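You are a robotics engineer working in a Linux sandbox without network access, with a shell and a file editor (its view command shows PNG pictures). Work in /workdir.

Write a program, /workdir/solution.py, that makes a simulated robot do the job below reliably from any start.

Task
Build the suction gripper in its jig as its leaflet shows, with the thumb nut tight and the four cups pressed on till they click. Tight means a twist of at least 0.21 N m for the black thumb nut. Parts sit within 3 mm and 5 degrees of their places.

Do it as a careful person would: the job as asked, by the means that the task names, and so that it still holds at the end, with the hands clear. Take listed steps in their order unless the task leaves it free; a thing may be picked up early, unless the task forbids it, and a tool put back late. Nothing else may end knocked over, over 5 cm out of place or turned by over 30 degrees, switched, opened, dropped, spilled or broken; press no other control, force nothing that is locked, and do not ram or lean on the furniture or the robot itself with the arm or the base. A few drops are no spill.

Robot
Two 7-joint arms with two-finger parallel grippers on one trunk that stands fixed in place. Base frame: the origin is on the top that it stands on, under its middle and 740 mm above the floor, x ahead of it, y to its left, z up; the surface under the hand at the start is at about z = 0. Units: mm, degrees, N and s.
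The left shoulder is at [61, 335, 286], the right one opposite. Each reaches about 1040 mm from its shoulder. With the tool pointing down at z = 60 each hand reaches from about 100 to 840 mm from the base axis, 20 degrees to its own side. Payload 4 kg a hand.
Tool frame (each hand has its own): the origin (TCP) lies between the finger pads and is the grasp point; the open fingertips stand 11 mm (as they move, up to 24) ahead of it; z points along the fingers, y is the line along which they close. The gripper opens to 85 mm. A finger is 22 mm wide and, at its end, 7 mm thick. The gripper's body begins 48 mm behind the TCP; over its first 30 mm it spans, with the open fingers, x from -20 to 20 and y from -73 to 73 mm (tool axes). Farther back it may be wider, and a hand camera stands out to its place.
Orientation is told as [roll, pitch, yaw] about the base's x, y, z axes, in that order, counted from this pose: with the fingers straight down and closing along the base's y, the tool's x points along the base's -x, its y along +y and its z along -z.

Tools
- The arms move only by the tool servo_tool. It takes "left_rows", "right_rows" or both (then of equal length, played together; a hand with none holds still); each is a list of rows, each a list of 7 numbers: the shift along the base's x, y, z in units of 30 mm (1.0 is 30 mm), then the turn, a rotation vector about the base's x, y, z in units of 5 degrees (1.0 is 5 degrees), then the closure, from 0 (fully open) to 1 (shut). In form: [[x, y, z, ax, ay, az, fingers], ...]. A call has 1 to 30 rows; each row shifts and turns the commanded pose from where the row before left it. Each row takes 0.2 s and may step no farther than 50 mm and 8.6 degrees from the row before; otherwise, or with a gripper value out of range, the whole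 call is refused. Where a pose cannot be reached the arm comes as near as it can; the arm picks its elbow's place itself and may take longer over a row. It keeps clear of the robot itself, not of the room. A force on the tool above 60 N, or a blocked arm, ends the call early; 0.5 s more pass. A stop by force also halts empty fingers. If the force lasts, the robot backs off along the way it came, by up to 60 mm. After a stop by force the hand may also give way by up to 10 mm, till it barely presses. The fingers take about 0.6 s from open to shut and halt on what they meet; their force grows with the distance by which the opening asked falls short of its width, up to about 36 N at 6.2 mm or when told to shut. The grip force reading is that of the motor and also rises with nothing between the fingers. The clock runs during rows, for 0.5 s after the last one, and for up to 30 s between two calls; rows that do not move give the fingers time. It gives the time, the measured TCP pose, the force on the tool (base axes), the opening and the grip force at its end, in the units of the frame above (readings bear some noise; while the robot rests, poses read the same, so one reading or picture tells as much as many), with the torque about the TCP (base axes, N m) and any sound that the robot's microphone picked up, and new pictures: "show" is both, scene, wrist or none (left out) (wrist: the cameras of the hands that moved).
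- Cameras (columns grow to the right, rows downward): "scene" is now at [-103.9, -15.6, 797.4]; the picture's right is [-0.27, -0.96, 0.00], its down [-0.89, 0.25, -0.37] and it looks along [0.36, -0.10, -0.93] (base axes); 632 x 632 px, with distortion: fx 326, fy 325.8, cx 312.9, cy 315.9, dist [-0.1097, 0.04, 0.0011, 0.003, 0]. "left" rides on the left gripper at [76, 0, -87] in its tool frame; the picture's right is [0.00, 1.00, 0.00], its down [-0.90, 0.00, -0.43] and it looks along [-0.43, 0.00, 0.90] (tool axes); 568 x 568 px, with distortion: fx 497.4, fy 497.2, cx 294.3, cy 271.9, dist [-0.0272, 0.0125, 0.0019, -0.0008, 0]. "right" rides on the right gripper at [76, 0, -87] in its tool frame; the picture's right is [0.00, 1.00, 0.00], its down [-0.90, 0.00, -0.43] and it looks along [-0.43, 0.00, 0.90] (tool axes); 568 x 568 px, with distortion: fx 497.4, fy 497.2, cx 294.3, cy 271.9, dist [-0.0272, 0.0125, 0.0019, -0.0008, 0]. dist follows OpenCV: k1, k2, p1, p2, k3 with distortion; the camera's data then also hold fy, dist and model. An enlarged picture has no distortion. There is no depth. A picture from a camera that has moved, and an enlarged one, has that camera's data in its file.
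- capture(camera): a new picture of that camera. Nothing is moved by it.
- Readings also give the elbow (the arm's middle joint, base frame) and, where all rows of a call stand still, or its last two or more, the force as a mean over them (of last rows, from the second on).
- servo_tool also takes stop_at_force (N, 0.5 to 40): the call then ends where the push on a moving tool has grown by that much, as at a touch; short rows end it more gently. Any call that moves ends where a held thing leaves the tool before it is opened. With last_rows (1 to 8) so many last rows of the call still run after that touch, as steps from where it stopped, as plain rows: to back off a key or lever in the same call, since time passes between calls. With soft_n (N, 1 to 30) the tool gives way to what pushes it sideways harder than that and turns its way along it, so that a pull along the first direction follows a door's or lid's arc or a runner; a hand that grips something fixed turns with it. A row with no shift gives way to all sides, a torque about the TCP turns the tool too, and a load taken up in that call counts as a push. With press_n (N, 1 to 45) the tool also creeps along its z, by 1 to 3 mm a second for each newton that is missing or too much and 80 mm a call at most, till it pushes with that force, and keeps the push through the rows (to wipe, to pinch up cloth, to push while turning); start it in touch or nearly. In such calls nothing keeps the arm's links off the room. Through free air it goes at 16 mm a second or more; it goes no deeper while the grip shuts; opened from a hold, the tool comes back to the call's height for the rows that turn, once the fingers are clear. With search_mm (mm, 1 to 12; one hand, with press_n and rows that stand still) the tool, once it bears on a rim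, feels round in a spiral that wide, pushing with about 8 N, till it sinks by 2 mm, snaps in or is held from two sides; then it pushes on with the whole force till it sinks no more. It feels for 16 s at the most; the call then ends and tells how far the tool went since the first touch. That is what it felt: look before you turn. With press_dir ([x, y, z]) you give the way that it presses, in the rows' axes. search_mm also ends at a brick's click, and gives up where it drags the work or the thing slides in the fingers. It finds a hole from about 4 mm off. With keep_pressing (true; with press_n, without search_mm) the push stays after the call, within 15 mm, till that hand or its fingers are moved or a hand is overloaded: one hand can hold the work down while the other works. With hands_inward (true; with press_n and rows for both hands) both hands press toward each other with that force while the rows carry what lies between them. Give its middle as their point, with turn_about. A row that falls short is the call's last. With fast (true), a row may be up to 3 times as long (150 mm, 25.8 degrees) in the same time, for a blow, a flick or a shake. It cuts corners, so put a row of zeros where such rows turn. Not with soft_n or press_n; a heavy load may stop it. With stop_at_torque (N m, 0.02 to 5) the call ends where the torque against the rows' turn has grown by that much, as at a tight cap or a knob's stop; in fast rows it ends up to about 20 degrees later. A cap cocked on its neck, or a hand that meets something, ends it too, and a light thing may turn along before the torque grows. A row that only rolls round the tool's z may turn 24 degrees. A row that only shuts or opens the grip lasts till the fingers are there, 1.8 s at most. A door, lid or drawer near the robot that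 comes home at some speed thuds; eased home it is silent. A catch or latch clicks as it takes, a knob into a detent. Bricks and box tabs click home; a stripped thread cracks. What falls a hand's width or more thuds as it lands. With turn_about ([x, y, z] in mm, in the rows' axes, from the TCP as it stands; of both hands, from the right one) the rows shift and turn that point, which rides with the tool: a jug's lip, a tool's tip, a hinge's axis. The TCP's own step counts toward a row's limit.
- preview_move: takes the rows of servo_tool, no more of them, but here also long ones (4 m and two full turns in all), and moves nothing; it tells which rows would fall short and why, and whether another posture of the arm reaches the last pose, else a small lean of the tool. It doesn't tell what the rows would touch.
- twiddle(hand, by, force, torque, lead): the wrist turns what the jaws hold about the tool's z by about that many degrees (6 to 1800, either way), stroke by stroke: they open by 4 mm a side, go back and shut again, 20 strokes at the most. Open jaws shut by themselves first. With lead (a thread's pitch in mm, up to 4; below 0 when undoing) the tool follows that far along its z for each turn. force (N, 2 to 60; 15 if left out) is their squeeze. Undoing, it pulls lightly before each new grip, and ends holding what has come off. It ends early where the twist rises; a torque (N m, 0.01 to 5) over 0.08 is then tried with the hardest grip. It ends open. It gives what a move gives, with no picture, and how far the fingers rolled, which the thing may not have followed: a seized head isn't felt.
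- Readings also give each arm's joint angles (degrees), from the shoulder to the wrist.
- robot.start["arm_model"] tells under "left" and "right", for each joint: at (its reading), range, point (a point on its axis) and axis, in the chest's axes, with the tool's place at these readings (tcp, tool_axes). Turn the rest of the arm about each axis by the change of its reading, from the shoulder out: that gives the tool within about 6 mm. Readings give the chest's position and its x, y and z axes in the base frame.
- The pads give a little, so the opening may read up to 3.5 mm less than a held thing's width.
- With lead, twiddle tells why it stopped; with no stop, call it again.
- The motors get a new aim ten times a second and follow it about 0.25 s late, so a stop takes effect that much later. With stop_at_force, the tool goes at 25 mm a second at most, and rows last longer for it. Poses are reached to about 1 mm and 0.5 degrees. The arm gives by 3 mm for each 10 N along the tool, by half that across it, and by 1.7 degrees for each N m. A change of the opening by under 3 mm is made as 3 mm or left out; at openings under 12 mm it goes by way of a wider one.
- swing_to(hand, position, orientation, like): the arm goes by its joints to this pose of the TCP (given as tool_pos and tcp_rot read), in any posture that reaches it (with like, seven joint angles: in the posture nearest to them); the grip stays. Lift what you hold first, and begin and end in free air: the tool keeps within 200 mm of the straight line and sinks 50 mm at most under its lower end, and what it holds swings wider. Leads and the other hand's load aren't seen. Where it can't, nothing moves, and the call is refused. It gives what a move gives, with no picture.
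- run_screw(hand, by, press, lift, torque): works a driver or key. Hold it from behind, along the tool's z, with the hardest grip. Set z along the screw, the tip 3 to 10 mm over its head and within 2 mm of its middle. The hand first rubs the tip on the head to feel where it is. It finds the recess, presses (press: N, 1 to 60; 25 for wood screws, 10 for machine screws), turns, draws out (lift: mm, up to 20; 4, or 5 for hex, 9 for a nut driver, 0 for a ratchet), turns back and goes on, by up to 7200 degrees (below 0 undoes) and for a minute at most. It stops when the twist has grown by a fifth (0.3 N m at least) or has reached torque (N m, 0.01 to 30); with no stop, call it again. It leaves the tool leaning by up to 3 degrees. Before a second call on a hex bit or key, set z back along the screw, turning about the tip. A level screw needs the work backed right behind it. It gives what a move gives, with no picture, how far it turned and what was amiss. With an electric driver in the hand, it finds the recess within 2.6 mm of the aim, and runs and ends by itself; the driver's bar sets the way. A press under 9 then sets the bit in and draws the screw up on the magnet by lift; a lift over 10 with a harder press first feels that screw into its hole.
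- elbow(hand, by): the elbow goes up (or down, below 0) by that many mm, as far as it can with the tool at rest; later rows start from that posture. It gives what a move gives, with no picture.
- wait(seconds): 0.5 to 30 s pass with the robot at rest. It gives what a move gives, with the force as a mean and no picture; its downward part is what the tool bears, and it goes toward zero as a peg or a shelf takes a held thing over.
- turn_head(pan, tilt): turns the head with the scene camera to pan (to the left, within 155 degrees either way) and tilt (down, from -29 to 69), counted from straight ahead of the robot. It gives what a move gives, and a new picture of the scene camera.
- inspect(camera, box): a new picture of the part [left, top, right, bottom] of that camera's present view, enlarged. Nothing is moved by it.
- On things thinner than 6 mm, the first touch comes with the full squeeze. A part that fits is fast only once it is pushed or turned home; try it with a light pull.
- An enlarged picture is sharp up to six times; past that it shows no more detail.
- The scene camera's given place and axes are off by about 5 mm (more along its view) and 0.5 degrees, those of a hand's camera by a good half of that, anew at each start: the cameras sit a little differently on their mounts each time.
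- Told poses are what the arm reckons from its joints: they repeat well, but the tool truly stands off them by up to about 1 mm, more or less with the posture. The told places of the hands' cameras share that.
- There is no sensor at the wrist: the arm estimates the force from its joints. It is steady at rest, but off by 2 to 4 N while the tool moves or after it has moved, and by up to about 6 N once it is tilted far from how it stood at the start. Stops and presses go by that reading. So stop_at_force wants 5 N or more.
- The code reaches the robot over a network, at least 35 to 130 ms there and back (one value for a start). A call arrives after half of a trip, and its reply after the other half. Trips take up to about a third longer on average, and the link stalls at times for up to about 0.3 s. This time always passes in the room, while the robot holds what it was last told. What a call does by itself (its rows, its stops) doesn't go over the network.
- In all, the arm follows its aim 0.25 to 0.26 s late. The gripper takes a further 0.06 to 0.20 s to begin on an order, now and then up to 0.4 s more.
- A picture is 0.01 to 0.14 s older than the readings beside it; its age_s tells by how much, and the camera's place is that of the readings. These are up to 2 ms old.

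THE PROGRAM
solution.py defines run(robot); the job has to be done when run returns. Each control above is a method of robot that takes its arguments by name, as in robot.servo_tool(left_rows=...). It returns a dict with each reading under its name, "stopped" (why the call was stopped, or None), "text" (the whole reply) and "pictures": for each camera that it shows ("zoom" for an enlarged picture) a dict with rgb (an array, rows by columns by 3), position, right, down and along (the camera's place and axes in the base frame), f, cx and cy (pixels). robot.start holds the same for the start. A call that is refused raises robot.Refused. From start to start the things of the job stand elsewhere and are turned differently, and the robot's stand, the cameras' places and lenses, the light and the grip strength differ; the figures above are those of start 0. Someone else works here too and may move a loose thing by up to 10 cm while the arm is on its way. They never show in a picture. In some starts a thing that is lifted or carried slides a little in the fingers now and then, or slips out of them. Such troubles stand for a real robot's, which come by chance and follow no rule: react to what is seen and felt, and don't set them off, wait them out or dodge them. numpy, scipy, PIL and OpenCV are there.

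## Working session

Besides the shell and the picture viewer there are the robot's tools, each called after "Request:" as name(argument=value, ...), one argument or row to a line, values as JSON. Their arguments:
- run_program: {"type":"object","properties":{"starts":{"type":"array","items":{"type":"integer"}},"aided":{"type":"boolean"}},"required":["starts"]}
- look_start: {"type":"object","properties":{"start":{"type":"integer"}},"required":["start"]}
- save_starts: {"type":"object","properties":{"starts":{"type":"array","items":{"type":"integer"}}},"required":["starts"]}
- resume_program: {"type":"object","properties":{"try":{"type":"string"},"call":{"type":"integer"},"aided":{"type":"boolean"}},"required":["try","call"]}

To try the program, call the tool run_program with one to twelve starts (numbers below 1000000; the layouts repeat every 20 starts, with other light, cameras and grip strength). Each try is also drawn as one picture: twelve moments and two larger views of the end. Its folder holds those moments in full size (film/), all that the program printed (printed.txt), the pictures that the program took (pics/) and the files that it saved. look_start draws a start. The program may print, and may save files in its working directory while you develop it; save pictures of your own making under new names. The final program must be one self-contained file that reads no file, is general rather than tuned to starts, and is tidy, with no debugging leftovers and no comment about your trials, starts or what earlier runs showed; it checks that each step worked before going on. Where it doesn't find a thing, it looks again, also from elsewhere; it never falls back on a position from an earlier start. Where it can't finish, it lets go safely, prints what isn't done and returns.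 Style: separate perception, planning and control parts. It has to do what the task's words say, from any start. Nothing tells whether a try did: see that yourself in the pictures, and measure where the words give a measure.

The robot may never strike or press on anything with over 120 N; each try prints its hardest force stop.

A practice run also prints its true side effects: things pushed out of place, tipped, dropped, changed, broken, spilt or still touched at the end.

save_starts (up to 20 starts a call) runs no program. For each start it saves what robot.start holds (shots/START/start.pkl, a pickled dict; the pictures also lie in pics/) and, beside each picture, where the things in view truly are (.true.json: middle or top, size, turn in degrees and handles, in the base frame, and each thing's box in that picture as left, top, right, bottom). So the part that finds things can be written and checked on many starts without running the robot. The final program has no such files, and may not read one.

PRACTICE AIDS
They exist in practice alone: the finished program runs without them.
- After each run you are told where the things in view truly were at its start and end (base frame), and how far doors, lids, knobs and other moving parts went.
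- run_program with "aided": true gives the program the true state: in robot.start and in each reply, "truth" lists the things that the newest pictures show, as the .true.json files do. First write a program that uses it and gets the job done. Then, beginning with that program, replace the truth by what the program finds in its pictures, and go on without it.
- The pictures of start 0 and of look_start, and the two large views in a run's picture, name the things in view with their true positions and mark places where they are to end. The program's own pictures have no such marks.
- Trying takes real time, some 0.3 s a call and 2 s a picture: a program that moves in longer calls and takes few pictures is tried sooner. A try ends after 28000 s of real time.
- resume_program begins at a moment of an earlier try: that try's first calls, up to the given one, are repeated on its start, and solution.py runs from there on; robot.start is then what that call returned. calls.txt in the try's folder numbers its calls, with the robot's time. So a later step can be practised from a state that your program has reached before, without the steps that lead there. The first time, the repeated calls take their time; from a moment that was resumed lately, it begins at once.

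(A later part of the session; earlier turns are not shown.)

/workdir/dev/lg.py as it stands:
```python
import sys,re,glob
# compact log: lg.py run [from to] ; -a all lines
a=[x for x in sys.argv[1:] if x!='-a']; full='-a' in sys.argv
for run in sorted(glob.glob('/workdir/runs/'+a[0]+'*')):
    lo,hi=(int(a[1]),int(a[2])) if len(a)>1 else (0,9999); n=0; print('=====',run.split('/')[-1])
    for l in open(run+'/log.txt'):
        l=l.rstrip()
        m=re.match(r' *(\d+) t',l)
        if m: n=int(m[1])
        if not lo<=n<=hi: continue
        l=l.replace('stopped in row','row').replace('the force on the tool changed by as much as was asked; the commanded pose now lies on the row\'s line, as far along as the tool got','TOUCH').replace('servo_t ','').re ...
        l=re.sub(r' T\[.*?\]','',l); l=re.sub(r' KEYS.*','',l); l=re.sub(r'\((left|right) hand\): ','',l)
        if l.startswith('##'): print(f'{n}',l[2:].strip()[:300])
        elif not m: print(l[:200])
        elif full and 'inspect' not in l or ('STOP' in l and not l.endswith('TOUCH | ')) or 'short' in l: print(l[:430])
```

Request:
run_program(
  starts=[0,3],
  aided=true,
)

```text
start 0: the program ran to its end; ended at 832 s after 363 calls; force stops 0; side effects: none; picture: runs/021_start0/film.png
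truly, at the start (base frame, mm): gripper hub middle [468.0, -164.0, 31.0], turned -107.0 degrees; brass cup holder middle [256.0, 26.0, 23.0], turned -175.0 degrees; brass cup holder middle [354.0, -268.0, 23.0], turned -106.0 degrees; brass cup holder middle [489.0, -51.0, 23.0], turned -120.0 degrees; brass cup holder middle [288.0, -235.0, 23.0], turned 142.0 degrees; long blue arm middle [395.0, 146.0, 7.0], turned -51.0 degrees; short black arm middle [452.0, 29.0, 7.0], turned 169.0 degrees; clamp disc middle [248.0, 118.0, 5.0], turned -147.0 degrees; black thumb nut middle [236.0, -346.0, 7.0], turned 35.0 degrees; red suction cup middle [209.0, -77.0, 15.0], turned -112.0 degrees; red suction cup middle [436.0, -251.0, 15.0], turned 61.0 degrees; red suction cup middle [372.0, -410.0, 15.0], turned 11.0 degrees; red suction cup middle [184.0, -181.0, 15.0], turned 141.0 degrees; gripper leaflet middle [634.0, -100.0, 133.0], turned -90.0 degrees; black top cover middle [405.0, -470.0, 9.0], turned -180.0 degrees; green light insert middle [305.0, -490.0, 16.0], turned -180.0 degrees
truly, at the end (base frame, mm): gripper hub middle [320.0, -100.0, 41.0], turned -90.0 degrees; brass cup holder middle [320.0, -34.0, 33.0], turned 169.0 degrees; brass cup holder middle [270.0, -100.0, 33.0], turned -76.0 degrees; brass cup holder middle [370.0, -100.0, 33.0], turned -89.0 degrees; brass cup holder middle [320.0, -166.0, 33.0], turned 157.0 degrees; long blue arm middle [320.0, -100.0, 39.0], turned -90.0 degrees; short black arm middle [436.0, 218.0, 7.0], turned -120.0 degrees; clamp disc middle [248.0, 118.0, 5.0], turned -147.0 degrees; black thumb nut middle [236.0, -346.0, 7.0], turned 35.0 degrees; red suction cup middle [209.0, -77.0, 15.0], turned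 -112.0 degrees; red suction cup middle [372.0, -410.0, 15.0], turned 11.0 degrees; red suction cup middle [184.0, -181.0, 15.0], turned 141.0 degrees; gripper leaflet middle [634.0, -100.0, 133.0], turned -90.0 degrees; orange lens middle [395.0, -570.0, 26.0], turned -180.0 degrees; black terminal base middle [285.0, -580.0, 21.0], turned -180.0 degrees; green light insert middle [305.0, -490.0, 16.0], turned -180.0 degrees

start 3: the program ran to its end; ended at 653 s after 288 calls; force stops 0; side effects: none; picture: runs/021_start3/film.png
truly, at the start (base frame, mm): gripper hub middle [239.0, 101.0, 31.0], turned -98.0 degrees; brass cup holder middle [140.0, -70.0, 23.0], turned 18.0 degrees; brass cup holder middle [189.0, -131.0, 23.0], turned 138.0 degrees; brass cup holder middle [458.0, -98.0, 23.0], turned -5.0 degrees; brass cup holder middle [290.0, -165.0, 23.0], turned -112.0 degrees; long blue arm middle [283.0, 309.0, 7.0], turned 20.0 degrees; short black arm middle [342.0, 162.0, 7.0], turned -155.0 degrees; clamp disc middle [207.0, 215.0, 5.0], turned -138.0 degrees; black thumb nut middle [280.0, -248.0, 7.0], turned 104.0 degrees; red suction cup middle [441.0, -50.0, 15.0], turned 174.0 degrees; red suction cup middle [118.0, -238.0, 15.0], turned 157.0 degrees; red suction cup middle [388.0, 69.0, 15.0], turned 33.0 degrees; red suction cup middle [425.0, -347.0, 15.0], turned 68.0 degrees; gripper leaflet middle [634.0, -50.0, 133.0], turned -90.0 degrees; black top cover middle [405.0, -420.0, 9.0], turned 180.0 degrees; green light insert middle [305.0, -440.0, 16.0], turned 180.0 degrees
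truly, at the end (base frame, mm): gripper hub middle [320.0, -50.0, 41.0], turned 90.0 degrees; brass cup holder middle [215.0, -107.0, 10.0], turned 176.0 degrees; brass cup holder middle [320.0, 16.0, 33.0], turned 169.0 degrees; brass cup holder middle [486.0, -125.0, 10.0], turned 35.0 degrees; brass cup holder middle [320.0, -116.0, 33.0], turned -112.0 degrees; long blue arm middle [283.0, 309.0, 7.0], turned 20.0 degrees; short black arm middle [343.0, 165.0, 7.0], turned -156.0 degrees; clamp disc middle [207.0, 215.0, 5.0], turned -138.0 degrees; black thumb nut middle [280.0, -248.0, 7.0], turned 104.0 degrees; red suction cup middle [441.0, -50.0, 15.0], turned 174.0 degrees; red suction cup middle [118.0, -238.0, 15.0], turned 157.0 degrees; red suction cup middle [388.0, 69.0, 15.0], turned 33.0 degrees; red suction cup middle [425.0, -347.0, 15.0], turned 68.0 degrees; gripper leaflet middle [634.0, -50.0, 133.0], turned -90.0 degrees; black top cover middle [405.0, -420.0, 9.0], turned 180.0 degrees; green light insert middle [305.0, -440.0, 16.0], turned 180.0 degrees
```

```bash
cd /workdir; python3 dev/sm.py 021
```

```text
===== 021_start0
165 AGAIN short black arm GONE TRUE d[-80.3,3.9,-0] tilt 0
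165 short black arm: the short black arm isn't where it was
182 GUESS short black arm at [371,32,7] [(371,33,0,1.05),(371,33,0,1.05),(371,33,180,0.96),(371,33,180,0.96)] TRUE ([371,33,7],0) cpu16
186 LOCATED short black arm s0.88 [370.4,33.3,7.1] tilt 1 bottom -0.2 TRUE d[0.6,-0.3,-0.1] tilt 0 cpu34
197 DROP short black arm [372,35,115] tilt 5
200 short black arm: dropped on purpose
218 GUESS short black arm at [371,37,7] [(370,38,0,1.06),(371,38,0,1.05),(370,38,180,0.96),(371,38,180,0.95)] TRUE ([371,38,7],0) cpu15
222 LOCATED short black arm s0.87 [370.7,37.5,6.8] tilt 1 bottom -0.5 TRUE d[0.3,0.5,0.2] tilt 0 cpu33
237 DROP short black arm [375,39,121] tilt 13
240 short black arm: dropped on purpose
259 GUESS short black arm at [373,26,7] [(374,26,0,1.05),(374,26,0,0.96),(373,28,45,0.94),(374,26,180,0.93)] TRUE ([373,26,7],0) cpu14
263 LOCATED short black arm s0.80 [373.6,25.8,6.9] tilt 0 bottom -0.4 TRUE d[-0.6,0.2,0.1] tilt 0 cpu33
277 DROP short black arm [368,28,122] tilt 17
280 short black arm: dropped on purpose
298 GUESS short black arm at [363,37,7] [(362,38,180,1.14),(362,38,180,1.06),(362,38,0,1.04),(363,38,0,0.96)] TRUE ([362,38,7],180) cpu15
302 LOCATED short black arm s0.87 [362,37.9,7] tilt 180 bottom -0.2 TRUE d[0,0.1,0] tilt 180 cpu33
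306 TAKE short black arm [362,38,7] tilt 180 right open 18.0 touch 154 pitch 30 TO [396,148] tilt 90 pitch -60
327 TAKE short black arm [400,154,63] tilt 90 left open 18.0 touch 133 pitch -50 TO [370,94] tilt 0 pitch 40
327 TIGHT route 2.9
329 AGAIN short black arm GONE TRUE d[36,63.6,-55.9] tilt 180
329 short black arm: the short black arm isn't where it was
336 short black arm: the left arm fell short of its aim
339 short black arm: the left arm fell short of its aim
342 short black arm: the left arm fell short of its aim
345 short black arm: the left arm fell short of its aim
348 short black arm: the left arm fell short of its aim
351 short black arm: the left arm fell short of its aim
354 short black arm: the left arm fell short of its aim
357 short black arm: the left arm fell short of its aim
357 not done: short black arm,clamp disc,thumb nut,cup,cup,cup,cup
359 withdrawing: the left arm fell short of its aim
361 withdrawing: the left arm fell short of its aim
363 withdrawing: the left arm fell short of its aim
363 cpu 252 jams 1
===== 021_start3
40 DROP hub [305,-19,119] tilt 18
43 hub: dropped on purpose
54 GUESS hub at [306,-19,15] [(326,-37,112,0.52),(349,-53,90,0.45),(366,-36,112,0.39),(332,-10,90,0.38)] TRUE None cpu8
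58 LOCATED hub NONE cpu22
61 GUESS hub at [321,-95,20] [(325,-30,112,0.44),(392,-114,90,0.42),(393,-28,90,0.41),(293,-23,112,0.39)] TRUE None cpu8
65 LOCATED hub NONE cpu21
68 GUESS hub at [278,100,30] [(265,93,90,0.81),(259,100,90,0.7),(264,92,90,0.67),(299,115,90,0.63)] TRUE ([261,98,21],90) cpu9
72 LOCATED hub s0.62 [262.7,99,20.8] tilt 89 bottom -0.4 TRUE d[-1.7,-1,0.2] tilt 90 cpu22
73 TAKE hub [263,99,21] tilt 89 right open 18.0 touch 349 pitch 30 TO [160,100] tilt 0 pitch -59
75 AGAIN hub s0.55 moved[0.4,-0.1,0] TRUE d[-2.1,-0.8,0.2] tilt 90
77 AGAIN hub s0.61 moved[1.3,0.1,0] TRUE d[-3.4,-0.9,0.2] tilt 90
82 HELD hub s0.72 moved[-1.2,-0,-0.1] [0,-0,-0.1] tilt 89.1 TRUE d[3.7,-0.3,-1.7] tilt 90
84 HELD hub s0.86 moved[2.7,-0.1,0.5] [0,-1.7,0.1] tilt 1.6 TRUE d[0.6,-0.2,-1.1] tilt 0
124 DROP holder [246,-11,113] tilt 36
127 holder: dropped on purpose
140 GUESS holder at [250,-18,15] [(318,15,135,0.78),(272,-47,158,0.68),(220,-93,158,0.62),(220,-92,22,0.6)] TRUE ([215,-107,10],90) cpu2
144 LOCATED holder s0.67 [215.1,-106.7,9.7] tilt 90 bottom -0.1 TRUE d[-0.1,-0.3,0.3] tilt 90 cpu10
199 DROP holder [461,-101,111] tilt 21
202 holder: dropped on purpose
220 GUESS holder at [215,-107,15] [(217,-103,90,0.94),(217,-102,158,0.85),(216,-120,135,0.82),(215,-119,22,0.76)] TRUE ([215,-107,10],90) cpu2
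224 LOCATED holder s0.67 [215.1,-106.5,9.6] tilt 90 bottom -0.2 TRUE d[-0.1,-0.5,0.4] tilt 90 cpu9
227 GUESS holder at [459,-97,15] [(478,-119,158,0.89),(489,-134,112,0.86),(480,-124,22,0.79),(485,-129,68,0.7)] TRUE ([486,-137,10],90) cpu1
231 LOCATED holder s0.67 [486.8,-136.9,10] tilt 91 bottom 0.2 TRUE d[-0.8,-0.1,0] tilt 90 cpu9
235 TAKE holder [487,-137,10] tilt 91 right open 18.0 touch 3 pitch -48 TO [160,-5] tilt 0 pitch 41
242 holder: the fingers didn't get the holder
249 holder: the right arm fell short of its aim
252 holder: the right arm fell short of its aim
255 holder: the right arm fell short of its aim
258 holder: the right arm fell short of its aim
261 holder: the right arm fell short of its aim
264 holder: the right arm fell short of its aim
267 holder: the right arm fell short of its aim
270 holder: the right arm fell short of its aim
273 holder: the right arm fell short of its aim
276 holder: the right arm fell short of its aim
279 holder: the right arm fell short of its aim
282 holder: the right arm fell short of its aim
282 not done: holder,holder,long blue arm,short black arm,clamp disc,thumb nut,cup,cup,cup,cup
284 withdrawing: the right arm fell short of its aim
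286 withdrawing: the right arm fell short of its aim
288 withdrawing: the right arm fell short of its aim
288 cpu 166 jams 0
```

```bash
cd /workdir && python3 dev/lg.py 021_start0 303 340 -a | cut -c1-200; python3 dev/lg.py 021_start3 231 253 -a | cut -c1-200
```

```text
===== 021_start0
303 t736 n7 d[-3.6,-137.2,38.4] l  p[321.8,-100.7,188.4] r[-0.1,-0.2,31.0] F[-1.1,1.5,0.2] w85.1 j[-26,84,16,64,77] e632
304 t740 n20 d[9.1,680.6,181.0] l  p[330.9,579.5,369.7] r[0.1,0.1,90.1] F[-0.1,-0.8,-0.1] w85.1 j[20,87,-3,86,136] e703
305 t744 n15 d[-9.4,479.5,-180.9] r  p[322.2,-99.7,190.2] r[0.0,-0.1,-13.6] F[0.0,1.4,-0.5] w85.1 j[-34,113,12,53,112] e689
306 t744 preview every row is in reach
306 TAKE short black arm [362.0,38.0,7.0] tilt 180 right open 18.0 touch 154 pitch 30 TO [396.0,148.0] tilt 90 pitch -60
307 t750 n27 d[13.6,143.9,-71.3] r  p[334.9,44.6,117.4] r[-0.5,-30.0,168.9] F[2.7,0.9,0.1] w40.6 j[1,83,-25,73,-38] e581
308 AGAIN short black arm s0.86 moved[0.3,-0.6,0.0] TRUE d[-0.3,0.7,0.0] tilt 180
309 t752 n7 d[0.3,-0.6,-59.8] r  p[334.7,44.4,58.1] r[-0.4,-30.1,168.4] F[0.5,1.0,-0.7] w40.6 j[1,85,-26,67,-35] e551
310 AGAIN short black arm s0.83 moved[-0.1,0.3,0.0] TRUE d[-0.2,0.4,0.0] tilt 180
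311 t754 n3 d[-0.0,0.1,-1.9] r  p[335.2,44.7,55.9] r[-0.4,-30.1,168.4] F[2.1,1.2,0.2] w40.3 j[1,85,-26,66,-35] e550
312 t756 n9 d[0.0,0.0,-28.0] r sf p[334.7,44.1,27.5] r[-0.4,-30.1,168.4] F[1.8,1.8,1.2] w40.3 j[0,85,-26,64,-34] e533
313 t757 n3 d[0.0,0.0,0.0] r  p[334.7,44.1,27.4] r[-0.3,-30.1,168.3] F[1.8,0.8,1.6] w22.1 j[0,85,-26,64,-34] e533
314 t760 n10 d[0.0,0.0,106.8] r  p[334.7,44.3,134.8] r[-0.4,-30.2,168.4] F[3.0,3.2,0.1] w22.1 j[1,82,-24,75,-39] e588
315 HELD short black arm s0.76 moved[0.0,0.5,0.2] [0.0,0.0,0.5] tilt 179.8 TRUE d[-0.1,0.2,0.2] tilt 180
316 t765 n18 d[54.7,93.1,7.3] r  p[388.8,137.2,143.0] r[0.9,59.7,-118.9] F[0.8,0.2,-1.6] w22.1 j[22,134,20,-56,-18] e603
317 HELD short black arm s0.78 moved[1.5,0.3,0.3] [0.0,0.0,0.1] tilt 90.2 TRUE d[-1.8,-0.5,-0.4] tilt 90
318 t766 n3 d[-0.6,-0.9,-1.2] r  p[388.7,136.1,141.9] r[0.9,59.7,-118.9] F[2.7,1.1,-2.0] w22.1 j[22,134,20,-57,-18] e602
319 t768 n9 d[0.0,-0.0,-93.1] r  p[388.3,136.0,48.9] r[0.9,59.7,-118.9] F[-1.0,1.3,-2.4] w22.1 j[20,132,14,-72,-16] e504
320 t771 n13 d[0.0,0.0,-22.0] r sf p[388.7,136.4,34.6] r[0.6,60.1,-119.2] F[0.3,3.3,-0.3] w22.1 j[19,132,13,-74,-16] e486 STOP=row 11 TOUCH |
321 t773 n3 d[0.0,0.0,0.0] r  p[388.7,136.4,34.5] r[1.1,59.7,-118.7] F[0.5,2.5,-2.8] w32.3 j[19,132,13,-73,-16] e488
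322 t776 n12 d[0.0,0.0,142.4] r  p[388.1,136.1,176.7] r[1.1,59.8,-118.7] F[0.0,0.8,-1.1] w32.3 j[21,134,21,-50,-18] e632
323 t780 n12 d[-68.0,-236.5,13.0] r  p[320.1,-101.0,189.3] r[0.0,0.0,-156.5] F[0.9,1.1,1.5] w32.3 j[4,115,-1,52,-16] e694
324 t784 n15 d[9.4,-479.3,181.0] r  p[329.7,-581.1,369.9] r[0.2,-0.1,-90.1] F[0.9,-0.7,-0.1] w32.3 j[35,88,-4,86,138] e702
325 t786 swing_t r {'position': [330.0,-580.0,370.8],'orientation': [0.0,0.0,-89.99999999999999],'like': [-42,8,0,88,0,84,132]} p[330.4,-580.4,370.8] r[0.1,-0.1,-90.1] F[0.6,0.8,0.2] w32.3 j[1,87,0,86
326 t791 n20 d[-9.4,-680.5,-180.6] l  p[321.5,-101.1,189.7] r[0.1,-0.1,-3.7] F[-0.9,0.8,-0.6] w85.1 j[-30,84,19,65,110] e629
327 t791 preview every row is in reach
327 TAKE short black arm [400.0,154.0,63.0] tilt 90 left open 18.0 touch 133 pitch -50 TO [370.0,94.0] tilt 0 pitch 40
327 TIGHT route 2.9
328 t794 n13 d[89.7,273.2,-62.8] l  p[411.7,171.6,127.0] r[0.2,50.1,60.2] F[-0.4,-1.6,-2.5] w40.3 j[-30,100,-22,64,134] e562
329 AGAIN short black arm GONE TRUE d[36.0,63.6,-55.9] tilt 180
329 short black arm: the short black arm isn't where it was
330 t796 n3 d[0.0,0.0,-0.2] l  p[411.8,171.6,127.0] r[0.2,50.1,60.2] F[-0.6,-1.5,-2.5] w40.3 j[-30,100,-22,64,134] e562
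331 DOUBT cup holder 1 s0.00 d[0.0,0.0,0.0] tilt 0.0  TRUE d[-0.7,0.4,0.0] tilt 0
331 PLACE cup holder 1 s0.72 d[-0.2,0.3,-0.7] tilt 0.2  TRUE d[-0.7,0.9,0.0] tilt 0
331 PLACE long blue arm 1 s0.65 d[-0.4,0.2,-0.1] tilt 0.7  TRUE d[-0.7,0.6,0.0] tilt 0
332 t802 n25 d[-90.0,-273.0,23.0] l  p[322.6,-101.9,150.1] r[-0.1,0.1,-138.7] F[-0.9,-0.4,1.3] w85.1 j[-47,87,-146,-64,53] e592
334 t806 n16 d[-0.3,0.2,-0.0] l  p[322.4,-102.1,149.9] r[0.0,0.1,121.4] F[-1.7,-0.5,-0.1] w85.1 j[-69,86,-128,-75,140] e534
336 t808 n16 d[-0.3,0.2,0.0] l  p[322.3,-101.9,150.0] r[-0.1,0.2,69.6] F[-1.8,-0.5,1.4] w85.1 j[-118,87,-91,-117,175] e308 STOP=None | left hand out of reach,approached as far as the arm can: row 8 (r
336 short black arm: the left arm fell short of its aim
337 t809 n3 d[0.0,0.0,0.0] l  p[322.4,-101.9,150.1] r[-0.1,0.2,69.6] F[-1.0,-1.0,0.5] w85.1 j[-118,87,-91,-117,175] e308
338 PLACE cup holder 1 s0.75 d[-0.8,0.2,-0.1] tilt 0.2  TRUE d[-0.7,0.4,0.0] tilt 0
338 PLACE cup holder 1 s0.76 d[-0.6,0.9,-0.5] tilt 0.1  TRUE d[-0.7,0.9,0.0] tilt 0
338 PLACE long blue arm 1 s0.89 d[-0.8,0.6,-0.1] tilt 2.1  TRUE d[-0.7,0.6,0.0] tilt 0
339 t811 n12 d[-1.6,1.3,40.0] l  p[321.9,-101.9,149.7] r[0.0,0.2,69.2] F[-0.8,0.3,0.2] w85.1 j[-117,87,-91,-117,176] e308 STOP=None | left hand out of reach,approached as far as the arm can: row 1 (ro
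339 short black arm: the left arm fell short of its aim
340 t812 n3 d[0.0,0.0,0.0] l  p[322.0,-101.9,149.8] r[0.0,0.2,69.2] F[-0.7,0.2,0.4] w85.1 j[-117,87,-91,-117,176] e308
===== 021_start3
231 LOCATED cup holder s0.67 [486.8,-136.9,10.0] tilt 91 bottom 0.2 TRUE d[-0.8,-0.1,0.0] tilt 90 cpu9
231 SURVEY [(' cup',118,-238,0.89),(' cup',389,70,0.83),(' cup',442,-50,0.82),(' cup',427,-349,0.75),(' arm',284,311,0.79),(' arm',349,167,0.7),(' nut',281,-250,0.86),('disc',208,217,0.85),('lder',215
232 t582 n6 d[-98.8,47.4,30.2] l  p[322.0,-49.7,189.9] r[-0.1,-0.2,24.2] F[-1.1,0.8,-1.8] w84.7 j[-25,93,14,60,88] e654
233 t586 n19 d[8.6,629.6,180.8] l  p[330.5,579.9,370.1] r[-0.1,0.0,90.2] F[-0.1,1.8,-1.9] w84.7 j[22,87,-3,86,136] e703
234 t591 n17 d[-8.7,530.6,-180.6] r  p[320.7,-48.6,190.4] r[-0.1,-0.1,-8.0] F[0.4,0.4,-0.7] w66.2 j[-39,107,17,56,107] e675
235 t591 preview every row is in reach
235 TAKE cup holder [487.0,-137.0,10.0] tilt 91 right open 18.0 touch 3 pitch -48 TO [160.0,-5.0] tilt 0 pitch 41
236 t594 n12 d[168.5,-96.2,-67.5] r  p[490.3,-145.2,122.6] r[22.9,47.6,-36.6] F[-0.3,1.9,0.5] w38.5 j[-45,88,-11,62,135] e498
237 AGAIN cup holder s0.70 moved[0.0,0.6,0.0] TRUE d[-0.8,-0.7,0.2] tilt 90
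238 t596 n7 d[-0.2,0.6,-60.0] r  p[489.5,-143.9,62.7] r[22.4,48.0,-36.4] F[0.1,2.3,2.0] w38.5 j[-43,87,-9,58,138] e455
239 AGAIN cup holder s0.73 moved[0.1,0.2,0.0] TRUE d[-0.9,-0.8,0.2] tilt 90
240 t598 n3 d[0.2,-0.0,-2.0] r  p[490.5,-144.4,60.9] r[22.7,47.7,-36.2] F[-0.4,3.1,2.2] w38.5 j[-43,87,-9,58,138] e454
241 t600 n9 d[0.0,0.0,-28.0] r sf p[490.1,-144.2,33.1] r[22.7,47.7,-36.2] F[0.6,2.4,2.9] w38.5 j[-41,87,-9,56,140] e436
242 t602 n3 d[0.0,0.0,0.0] r  p[491.0,-144.9,36.1] r[23.0,47.8,-36.0] F[1.1,1.8,7.9] w0.0 j[-42,87,-9,56,140] e437
242 cup holder: the fingers didn't get the cup holder
243 t603 n8 d[0.0,0.0,87.3] r  p[490.1,-144.4,66.4] r[22.6,47.6,-36.2] F[1.1,2.5,0.8] w0.0 j[-43,87,-10,58,139] e460 STOP=row 3 the held thing left the tool; the commanded pose is now the measured one
244 DOUBT hub 1 s0.04 d[0.2,0.2,0.0] tilt 0.1  TRUE d[-1.3,-0.4,0.5] tilt 0
244 DOUBT cup holder 1 s0.00 d[0.0,0.0,0.0] tilt 0.0  TRUE d[-1.3,-0.4,0.0] tilt 0
244 DOUBT cup holder 1 s0.00 d[0.0,0.0,0.0] tilt 0.0  TRUE d[-1.4,-0.4,0.0] tilt 0
245 t609 n27 d[-168.8,94.8,83.6] r  p[319.8,-49.7,149.1] r[0.1,0.1,127.0] F[1.9,1.0,1.4] w85.1 j[-54,111,-148,-53,47] e644
247 t613 n16 d[0.8,0.1,0.5] r  p[321.3,-49.6,149.2] r[0.0,0.1,-132.9] F[1.6,1.0,0.1] w85.1 j[-78,111,-128,-68,128] e573
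249 t616 n16 d[0.0,0.0,0.3] r  p[321.3,-49.4,149.3] r[0.1,0.1,-60.5] F[0.9,-0.7,0.3] w85.1 j[-121,111,-104,-117,175] e308 STOP=None | right hand out of reach,approached as far as the arm can: row 11 (
249 cup holder: the right arm fell short of its aim
250 t618 n3 d[0.0,0.0,0.0] r  p[321.2,-49.5,149.2] r[0.1,-0.1,-60.6] F[0.9,-0.6,0.4] w85.1 j[-120,111,-104,-117,175] e309
251 PLACE hub 1 s0.77 d[-0.3,-0.9,-1.9] tilt 1.2  TRUE d[-1.3,-0.4,0.5] tilt 0
251 PLACE cup holder 1 s0.86 d[-0.6,-0.9,-1.0] tilt 0.9  TRUE d[-1.3,-0.4,0.0] tilt 0
251 PLACE cup holder 1 s0.77 d[-0.6,-0.4,-0.4] tilt 0.2  TRUE d[-1.4,-0.4,0.0] tilt 0
252 t619 n9 d[0.0,-0.2,40.7] r  p[320.3,-49.4,148.9] r[0.1,-0.1,-60.1] F[1.9,-0.8,-0.2] w85.1 j[-120,111,-104,-117,175] e309 STOP=None | right hand out of reach,approached as far as the arm can: row 1
252 cup holder: the right arm fell short of its aim
253 t620 n3 d[0.0,0.0,0.0] r  p[320.3,-49.5,149.0] r[0.1,-0.1,-60.1] F[1.9,-0.8,-0.1] w85.1 j[-120,111,-104,-117,176] e309
```

```bash
cd /workdir && wc -l src/*.py && cat build.sh && cat src/00_head.py src/10_shapes.py
```

```text
   98 src/00_head.py
  249 src/10_shapes.py
  521 src/20_view.py
  495 src/30_plan.py
  202 src/40_arm.py
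  395 src/50_job.py
 1960 total
#!/bin/sh
cd /workdir; cat src/*.py > solution.py; [ "$1" = final ] || cat dev/shim.py $1 >> solution.py; python3 -c "import solution" && wc -l solution.py; rm -rf __pycache__
"""Builds the suction gripper in its jig.

The file has five parts: geometry (poses and the shapes of the kit), perception
(pictures to poses), planning (grasps and paths), control (one arm) and the job.
Units are mm, degrees and N; a pose is a 4 x 4 matrix in the base frame.
"""
import copy
import heapq
import math
from collections import Counter
from dataclasses import dataclass, replace
from functools import cached_property
from itertools import chain, islice, product

import cv2
import numpy as np
from numpy.linalg import inv, norm
from scipy.ndimage import gaussian_filter1d, median_filter
from scipy.spatial import cKDTree
from scipy.spatial.transform import Rotation

# =============================================================================
# Geometry
# =============================================================================

UP = np.array([0.0, 0.0, 1.0])


def shift(x=0.0, y=0.0, z=0.0):
    pose = np.eye(4)
    pose[:3, 3] = x, y, z
    return pose


def turn(x=0.0, y=0.0, z=0.0):
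    """The pose of a rotation vector."""
    pose = np.eye(4)
    pose[:3, :3] = Rotation.from_rotvec([x, y, z], degrees=True).as_matrix()
    return pose


def twist(six):
    return shift(*six[:3]) @ turn(*six[3:])


def flat(x, y, yaw=0.0, z=0.0):
    return shift(x, y, z) @ turn(z=yaw)


def apply(pose, points):
    return np.asarray(points, float) @ pose[:3, :3].T + pose[:3, 3]


def rotation_vector(pose):
    return Rotation.from_matrix(pose[:3, :3]).as_rotvec(degrees=True)


def rigid(pose):
    """The nearest pose without stretch."""
    return shift(*pose[:3, 3]) @ turn(*rotation_vector(pose))


def heading(pose):
    """The yaw of a pose whose y axis is about level."""
    return math.degrees(math.atan2(-pose[0, 1], pose[1, 1]))


def angle_between(a, b):
    return math.degrees(math.atan2(norm(np.cross(a, b)), np.dot(a, b)))


def tilt(pose):
    return angle_between(pose[:3, 2], UP)


def wrap(angle, period=360.0):
    return (angle + period / 2) % period - period / 2


def raised(pose, height):
    return shift(z=height) @ pose


def grid(*axes):
    return np.stack(np.meshgrid(*axes, indexing="ij"), -1).reshape(-1, len(axes))


def span(half, step):
    count = int(half / step)
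    return np.arange(-count, count + 1) * step


TOOL_DOWN = turn(y=180.0)


def tool_pose(position, yaw=0.0, pitch=0.0):
    """A tool pose; at yaw 0 the camera is on the robot's side, a pitch over 0 lowers it."""
    return flat(position[0], position[1], yaw, position[2]) @ turn(y=-pitch) @ TOOL_DOWN


def outline_of(x0, y0, x1, y1, z):
    corners = [(x0, y0, z), (x1, y0, z), (x1, y1, z), (x0, y1, z)]
    return [(corners[i - 1], corners[i]) for i in range(4)]


def posts_of(x0, y0, x1, y1, z0, z1):
    return [((x, y, z0), (x, y, z1)) for x in (x0, x1) for y in (y0, y1)]


def line_points(a, b, step):
    """Points along a line, each with its direction."""
    a, b = np.array(a, float), np.array(b, float)
    count = max(1, round(norm(b - a) / step))
    points = a + np.outer((np.arange(count) + 0.5) / count, b - a)
    return np.hstack([points, np.tile((b - a) / norm(b - a), (count, 1))])


def ring_points(x, y, z, radius, step):
    """Points round a level circle, each with its direction."""
    count = max(12, round(2 * np.pi * radius / step))
    angle = (np.arange(count) + 0.5) * 2 * np.pi / count
    cos, sin, level = np.cos(angle), np.sin(angle), np.zeros(count)
    return np.column_stack([x + radius * cos, y + radius * sin, z + level, -sin, cos, level])


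class Shape:
    """A solid of boxes and turned bodies less bores, with the edges that pictures show of it.

    A box is (low corner, high corner), a turned body (x, y, [(radius, z), ...]), a bore
    (x, y, radius, floor) and a ring (x, y, z, radius).
    """

    SIGHT_STEPS = np.concatenate([np.arange(0.4, 4.0, 0.6), np.arange(4.0, 60.0, 2.5)])

    def __init__(self, boxes=(), turned=(), bores=(), lines=(), rings=(), step=1.5):
        self.boxes = [np.sort(np.array(box, float), axis=0) for box in boxes]
        self.turned = [(x, y, np.array(profile, float)) for x, y, profile in turned]
        self.bores, self.step = bores, step
        self.walls = [(x, y, low, high) for x, y, profile in self.turned
                      for low, high in zip(profile, profile[1:]) if high[1] - low[1] > 2.5]
        self.creases = np.vstack([np.zeros((0, 6))] + [line_points(*l, step) for l in lines]
                                 + [ring_points(*r, step) for r in rings])
        self.pieces = [grid(*box.T) for box in self.boxes]
        self.pieces += [np.vstack([ring_points(x, y, z, r, 3.0)[:, :3] for r, z in pair])
                        for x, y, profile in self.turned for pair in zip(profile, profile[1:])]
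        corners = np.vstack(self.pieces)
        self.low, self.high = corners.min(0), corners.max(0)
        self.middle = (self.low + self.high) / 2

    def contains(self, points, margin=0.1):
        x, y, z = np.moveaxis(points, -1, 0)
        inside = np.zeros(x.shape, bool)
        for low, high in self.boxes:
            inside |= np.all((points > low + margin) & (points < high - margin), -1)
        for cx, cy, profile in self.turned:
            radius = np.interp(z, profile[:, 1], profile[:, 0]) - margin
            inside |= ((z > profile[0, 1] + margin) & (z < profile[-1, 1] - margin)
                       & (np.hypot(x - cx, y - cy) < radius))
        for cx, cy, radius, floor in self.bores:
            inside &= (np.hypot(x - cx, y - cy) > radius + margin) | (z < floor - margin)
        return inside

    def in_sight(self, points, eye, margin=0.1):
        """Which points the shape doesn't hide from an eye."""
        sight = (eye - points) / norm(eye - points, axis=1, keepdims=True)
        rays = points[:, None] + sight[:, None] * self.SIGHT_STEPS[:, None]
        return ~self.contains(rays, margin).any(1)

    def edges(self, eye):
        """The edge points seen from an eye in the shape's frame, and their directions."""
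        found = [self.creases]
        for x, y, (r0, z0), (r1, z1) in self.walls:
            radius_at_eye = r0 + (r1 - r0) * (eye[2] - z0) / (z1 - z0)
            cosine = radius_at_eye / max(math.hypot(eye[0] - x, eye[1] - y), 1e-6)
            if abs(cosine) < 0.98:
                for side in (-1, 1):
                    angle = math.atan2(eye[1] - y, eye[0] - x) + side * math.acos(cosine)
                    cos, sin = math.cos(angle), math.sin(angle)
                    found.append(line_points((x + r0 * cos, y + r0 * sin, z0),
                                             (x + r1 * cos, y + r1 * sin, z1), self.step))
        found = np.vstack(found)
        found = found[self.in_sight(found[:, :3], eye)]
        return found[:, :3], found[:, 3:]

    @cached_property
    def skin(self):
        """Points spread over the surface."""
        found = []
        for low, high in self.boxes:
            axes = [np.linspace(a, b, int((b - a) / 5) + 2) for a, b in zip(low, high)]
            points = grid(*axes)
            found.append(points[np.any(np.isclose(points, low) | np.isclose(points, high), 1)])
        for x, y, profile in self.turned:
            for low, high in zip(profile, profile[1:]):
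                for radius, z in np.linspace(low, high, int(norm(high - low) / 5) + 2):
                    found.append(ring_points(x, y, z, radius, 5.0)[:, :3])
        return np.vstack(found)


RING_PLACES = [(66.0, 0.0), (-66.0, 0.0), (0.0, 50.0), (0.0, -50.0)]
CORNERS = [(1, 1), (1, -1), (-1, 1), (-1, -1)]


def jig_shape():
    outer, inner, plate, frame, ring = (33.04, 26.06), (28.63, 21.58), 10.0, 16.3, 18.1
    boxes = [((-90, -72, 0), (90, 72, plate))]
    for side in (-1, 1):
        boxes.append(((-outer[0], side * inner[1], 0), (outer[0], side * outer[1], frame)))
        boxes.append(((side * inner[0], -outer[1], 0), (side * outer[0], outer[1], frame)))
    lines = outline_of(-89.64, -71.7, 89.64, 71.7, 8.6)
    for x, y in (outer, inner):
        lines += outline_of(-x, -y, x, y, plate) + outline_of(-x, -y, x, y, frame)
    circles = [(ring, 14.46), (plate, 14.46), (ring, 11.3), (16.5, 10.4), (plate, 10.4)]
    rings = [(x, y, z, radius) for x, y in RING_PLACES for z, radius in circles]
    rings += [(77.93 * i, 59.97 * j, 12.0, 3.76) for i, j in CORNERS]
    bores = [(x, y, radius, floor) for x, y in RING_PLACES for radius, floor in ((10.4, plate), (11.3, 16.5))]
    turned = [(x, y, [(14.46, plate - 1), (14.46, ring)]) for x, y in RING_PLACES]
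    return Shape(boxes, turned, bores, lines, rings, step=2.5)


def hub_shape():
    x, y, body, top = 27.75, 20.75, 22.0, 28.0
    blocks = [(12.1 * i, 12.2 * j, x * i, y * j) for i, j in CORNERS]
    boxes = [((-x, -y, 0), (x, y, body))] + [((a, b, 0), (c, d, top)) for a, b, c, d in blocks]
    lines = outline_of(-x, -y, x, y, 0) + posts_of(-x, -y, x, y, 0, top)
    lines += [line for block in blocks for line in outline_of(*block, top)]
    for side in (-1, 1):
        lines.append(((-12.1, side * y, body), (12.1, side * y, body)))
        lines.append(((side * x, -12.2, body), (side * x, 12.2, body)))
    stud = [(4.0, body), (4.0, 59.8), (3.0, 61.0)]
    return Shape(boxes, [(0, 0, stud)], lines=lines, rings=[(0, 0, 61.0, 3.0)])


def arm_shape(half_length, hole_place, notch_up):
    x, y, top, notch = half_length - 0.13, 10.86, 14.0, 11.55
    web = (0.0, 6.85) if notch_up else (7.15, top)
    whole, cut, floor = (0.0, top, web[1]) if notch_up else (top, 0.0, web[0])
    boxes = [((side * notch, -y, 0), (side * x, y, top)) for side in (-1, 1)]
    boxes.append(((-x, -y, web[0]), (x, y, web[1])))
    lines = (outline_of(notch, -y, x, y, cut) + outline_of(-x, -y, -notch, y, cut)
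             + outline_of(-x, -y, x, y, whole) + outline_of(-notch, -y, notch, y, floor)
             + posts_of(-x, -y, x, y, 0, top) + posts_of(-notch, -y, notch, y, floor, cut))
    rings = [(side * hole_place, 0, z, 7.0) for side in (-1, 1) for z in (0, top)]
    rings += [(0, 0, z, 5.0) for z in web]
    bores = [(-hole_place, 0, 7.0, -1), (hole_place, 0, 7.0, -1), (0, 0, 5.0, -1)]
    return Shape(boxes, (), bores, lines, rings, step=2.0)


def round_shape(profile, circles, bores=()):
    return Shape(turned=[(0, 0, profile)], bores=[(0, 0, *bore) for bore in bores],
                 rings=[(0, 0, z, radius) for radius, z in circles], step=1.0)


def holder_shape():
    profile = [(9.93, 0), (9.93, 21.3), (6.04, 21.31), (6.04, 43), (4.02, 46)]
    return round_shape(profile, [profile[0], profile[1], profile[3], profile[4], (1.93, 46)])


def disc_shape():
    profile = [(17, 0), (17, 8.55), (16.55, 9)]
    return round_shape(profile, [(17, 0.3), (16.8, 8.8), (4.9, 8.7), (4.9, 0.3)], [(4.9, -1)])


def nut_shape():
    profile = [(10, 0), (10, 4), (13.35, 4.01), (13.35, 13.7), (13.1, 14)]
    circles = [profile[0], (13.2, 4.01), profile[4], (4.3, 14), (4.3, 0)]
    return round_shape(profile, circles, [(4.3, -1)])


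def cup_shape():
    profile = [(10.55, 0), (10.55, 10), (15.03, 14.4), (11.1, 17.5), (15.45, 21.4),
               (11.1, 23.9), (15.9, 30)]
    hollow = [(5.0, 24.4), (9.0, 25.8), (12.0, 27.4), (14.3, 29.2)]
    return round_shape(profile, profile[::2] + [(1.92, 24.5)], hollow)


def finger_reach(width):
    """How far the fingertips stand ahead of the TCP at this opening."""
    return 24.3 - 57 * (1 - math.sqrt(1 - ((width / 2 - 5.5) / 57) ** 2))


def hand_boxes(width):
    """The fingers, the gripper's body and the camera, as boxes in the tool's frame."""
    tip, pad = finger_reach(width), width / 2
    boxes = [((-20, -50, -80), (20, 50, -48)), ((-46, -46, -360), (46, 46, -75)),
             ((40, -46, -125), (100, 46, -70))]
    for side in (-1, 1):
        boxes += [((-11, side * pad, tip - 7), (11, side * (pad + 7), tip)),
                  ((-11, side * pad, tip - 38), (11, side * (pad + 13), tip - 7)),
                  ((-20, side * pad, -70), (20, side * (pad + 31), tip - 36))]
    return [np.sort(np.array(box, float), axis=0) for box in boxes]


HAND_CAMERA = (76.0, 0.0, -87.0)
MAST = grid((-60, 70), (-55, 55), (0, 300))


@dataclass(frozen=True, eq=False)
class Kind:
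    """What is known of a thing beforehand."""
    name: str
    shape: Shape
    colour: str
    girth: float            # half the width of its outline
    least_score: float      # a fit that scores less is something else
    yaw_step: float = 0.0   # the step of a search through its yaw; 0 for round things


JIG = Kind("jig", jig_shape(), "pale", 72.0, 0.5, 3.0)
HUB = Kind("hub", hub_shape(), "pale", 22.0, 0.4, 6.0)
HOLDER = Kind("cup holder", holder_shape(), "brass", 10.0, 0.42)
LONG_ARM = Kind("long blue arm", arm_shape(79.0, 66.0, True), "blue", 12.0, 0.5, 3.0)
SHORT_ARM = Kind("short black arm", arm_shape(63.0, 50.0, False), "dark", 12.0, 0.5, 3.0)
DISC = Kind("clamp disc", disc_shape(), "pale", 16.0, 0.5)
NUT = Kind("thumb nut", nut_shape(), "dark", 14.0, 0.6)
CUP = Kind("suction cup", cup_shape(), "red", 16.0, 0.55)
BARS = (LONG_ARM, SHORT_ARM)


@dataclass(eq=False)
class Thing:
    kind: Kind
    pose: np.ndarray
    score: float = 0.0

    @property
    def middle(self):
        return apply(self.pose, self.kind.shape.middle)

    @property
    def skin(self):
        return apply(self.pose, self.kind.shape.skin)

    @property
    def bottom(self):
        return self.skin[:, 2].min()

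    @property
    def top(self):
        return self.skin[:, 2].max()

    def moved(self, motion):
        return Thing(self.kind, motion @ self.pose, self.score)

    def share_within(self, other, margin):
        """The share of its surface that lies deeper than margin inside another thing."""
        return other.kind.shape.contains(apply(inv(other.pose), self.skin), margin).mean()
```

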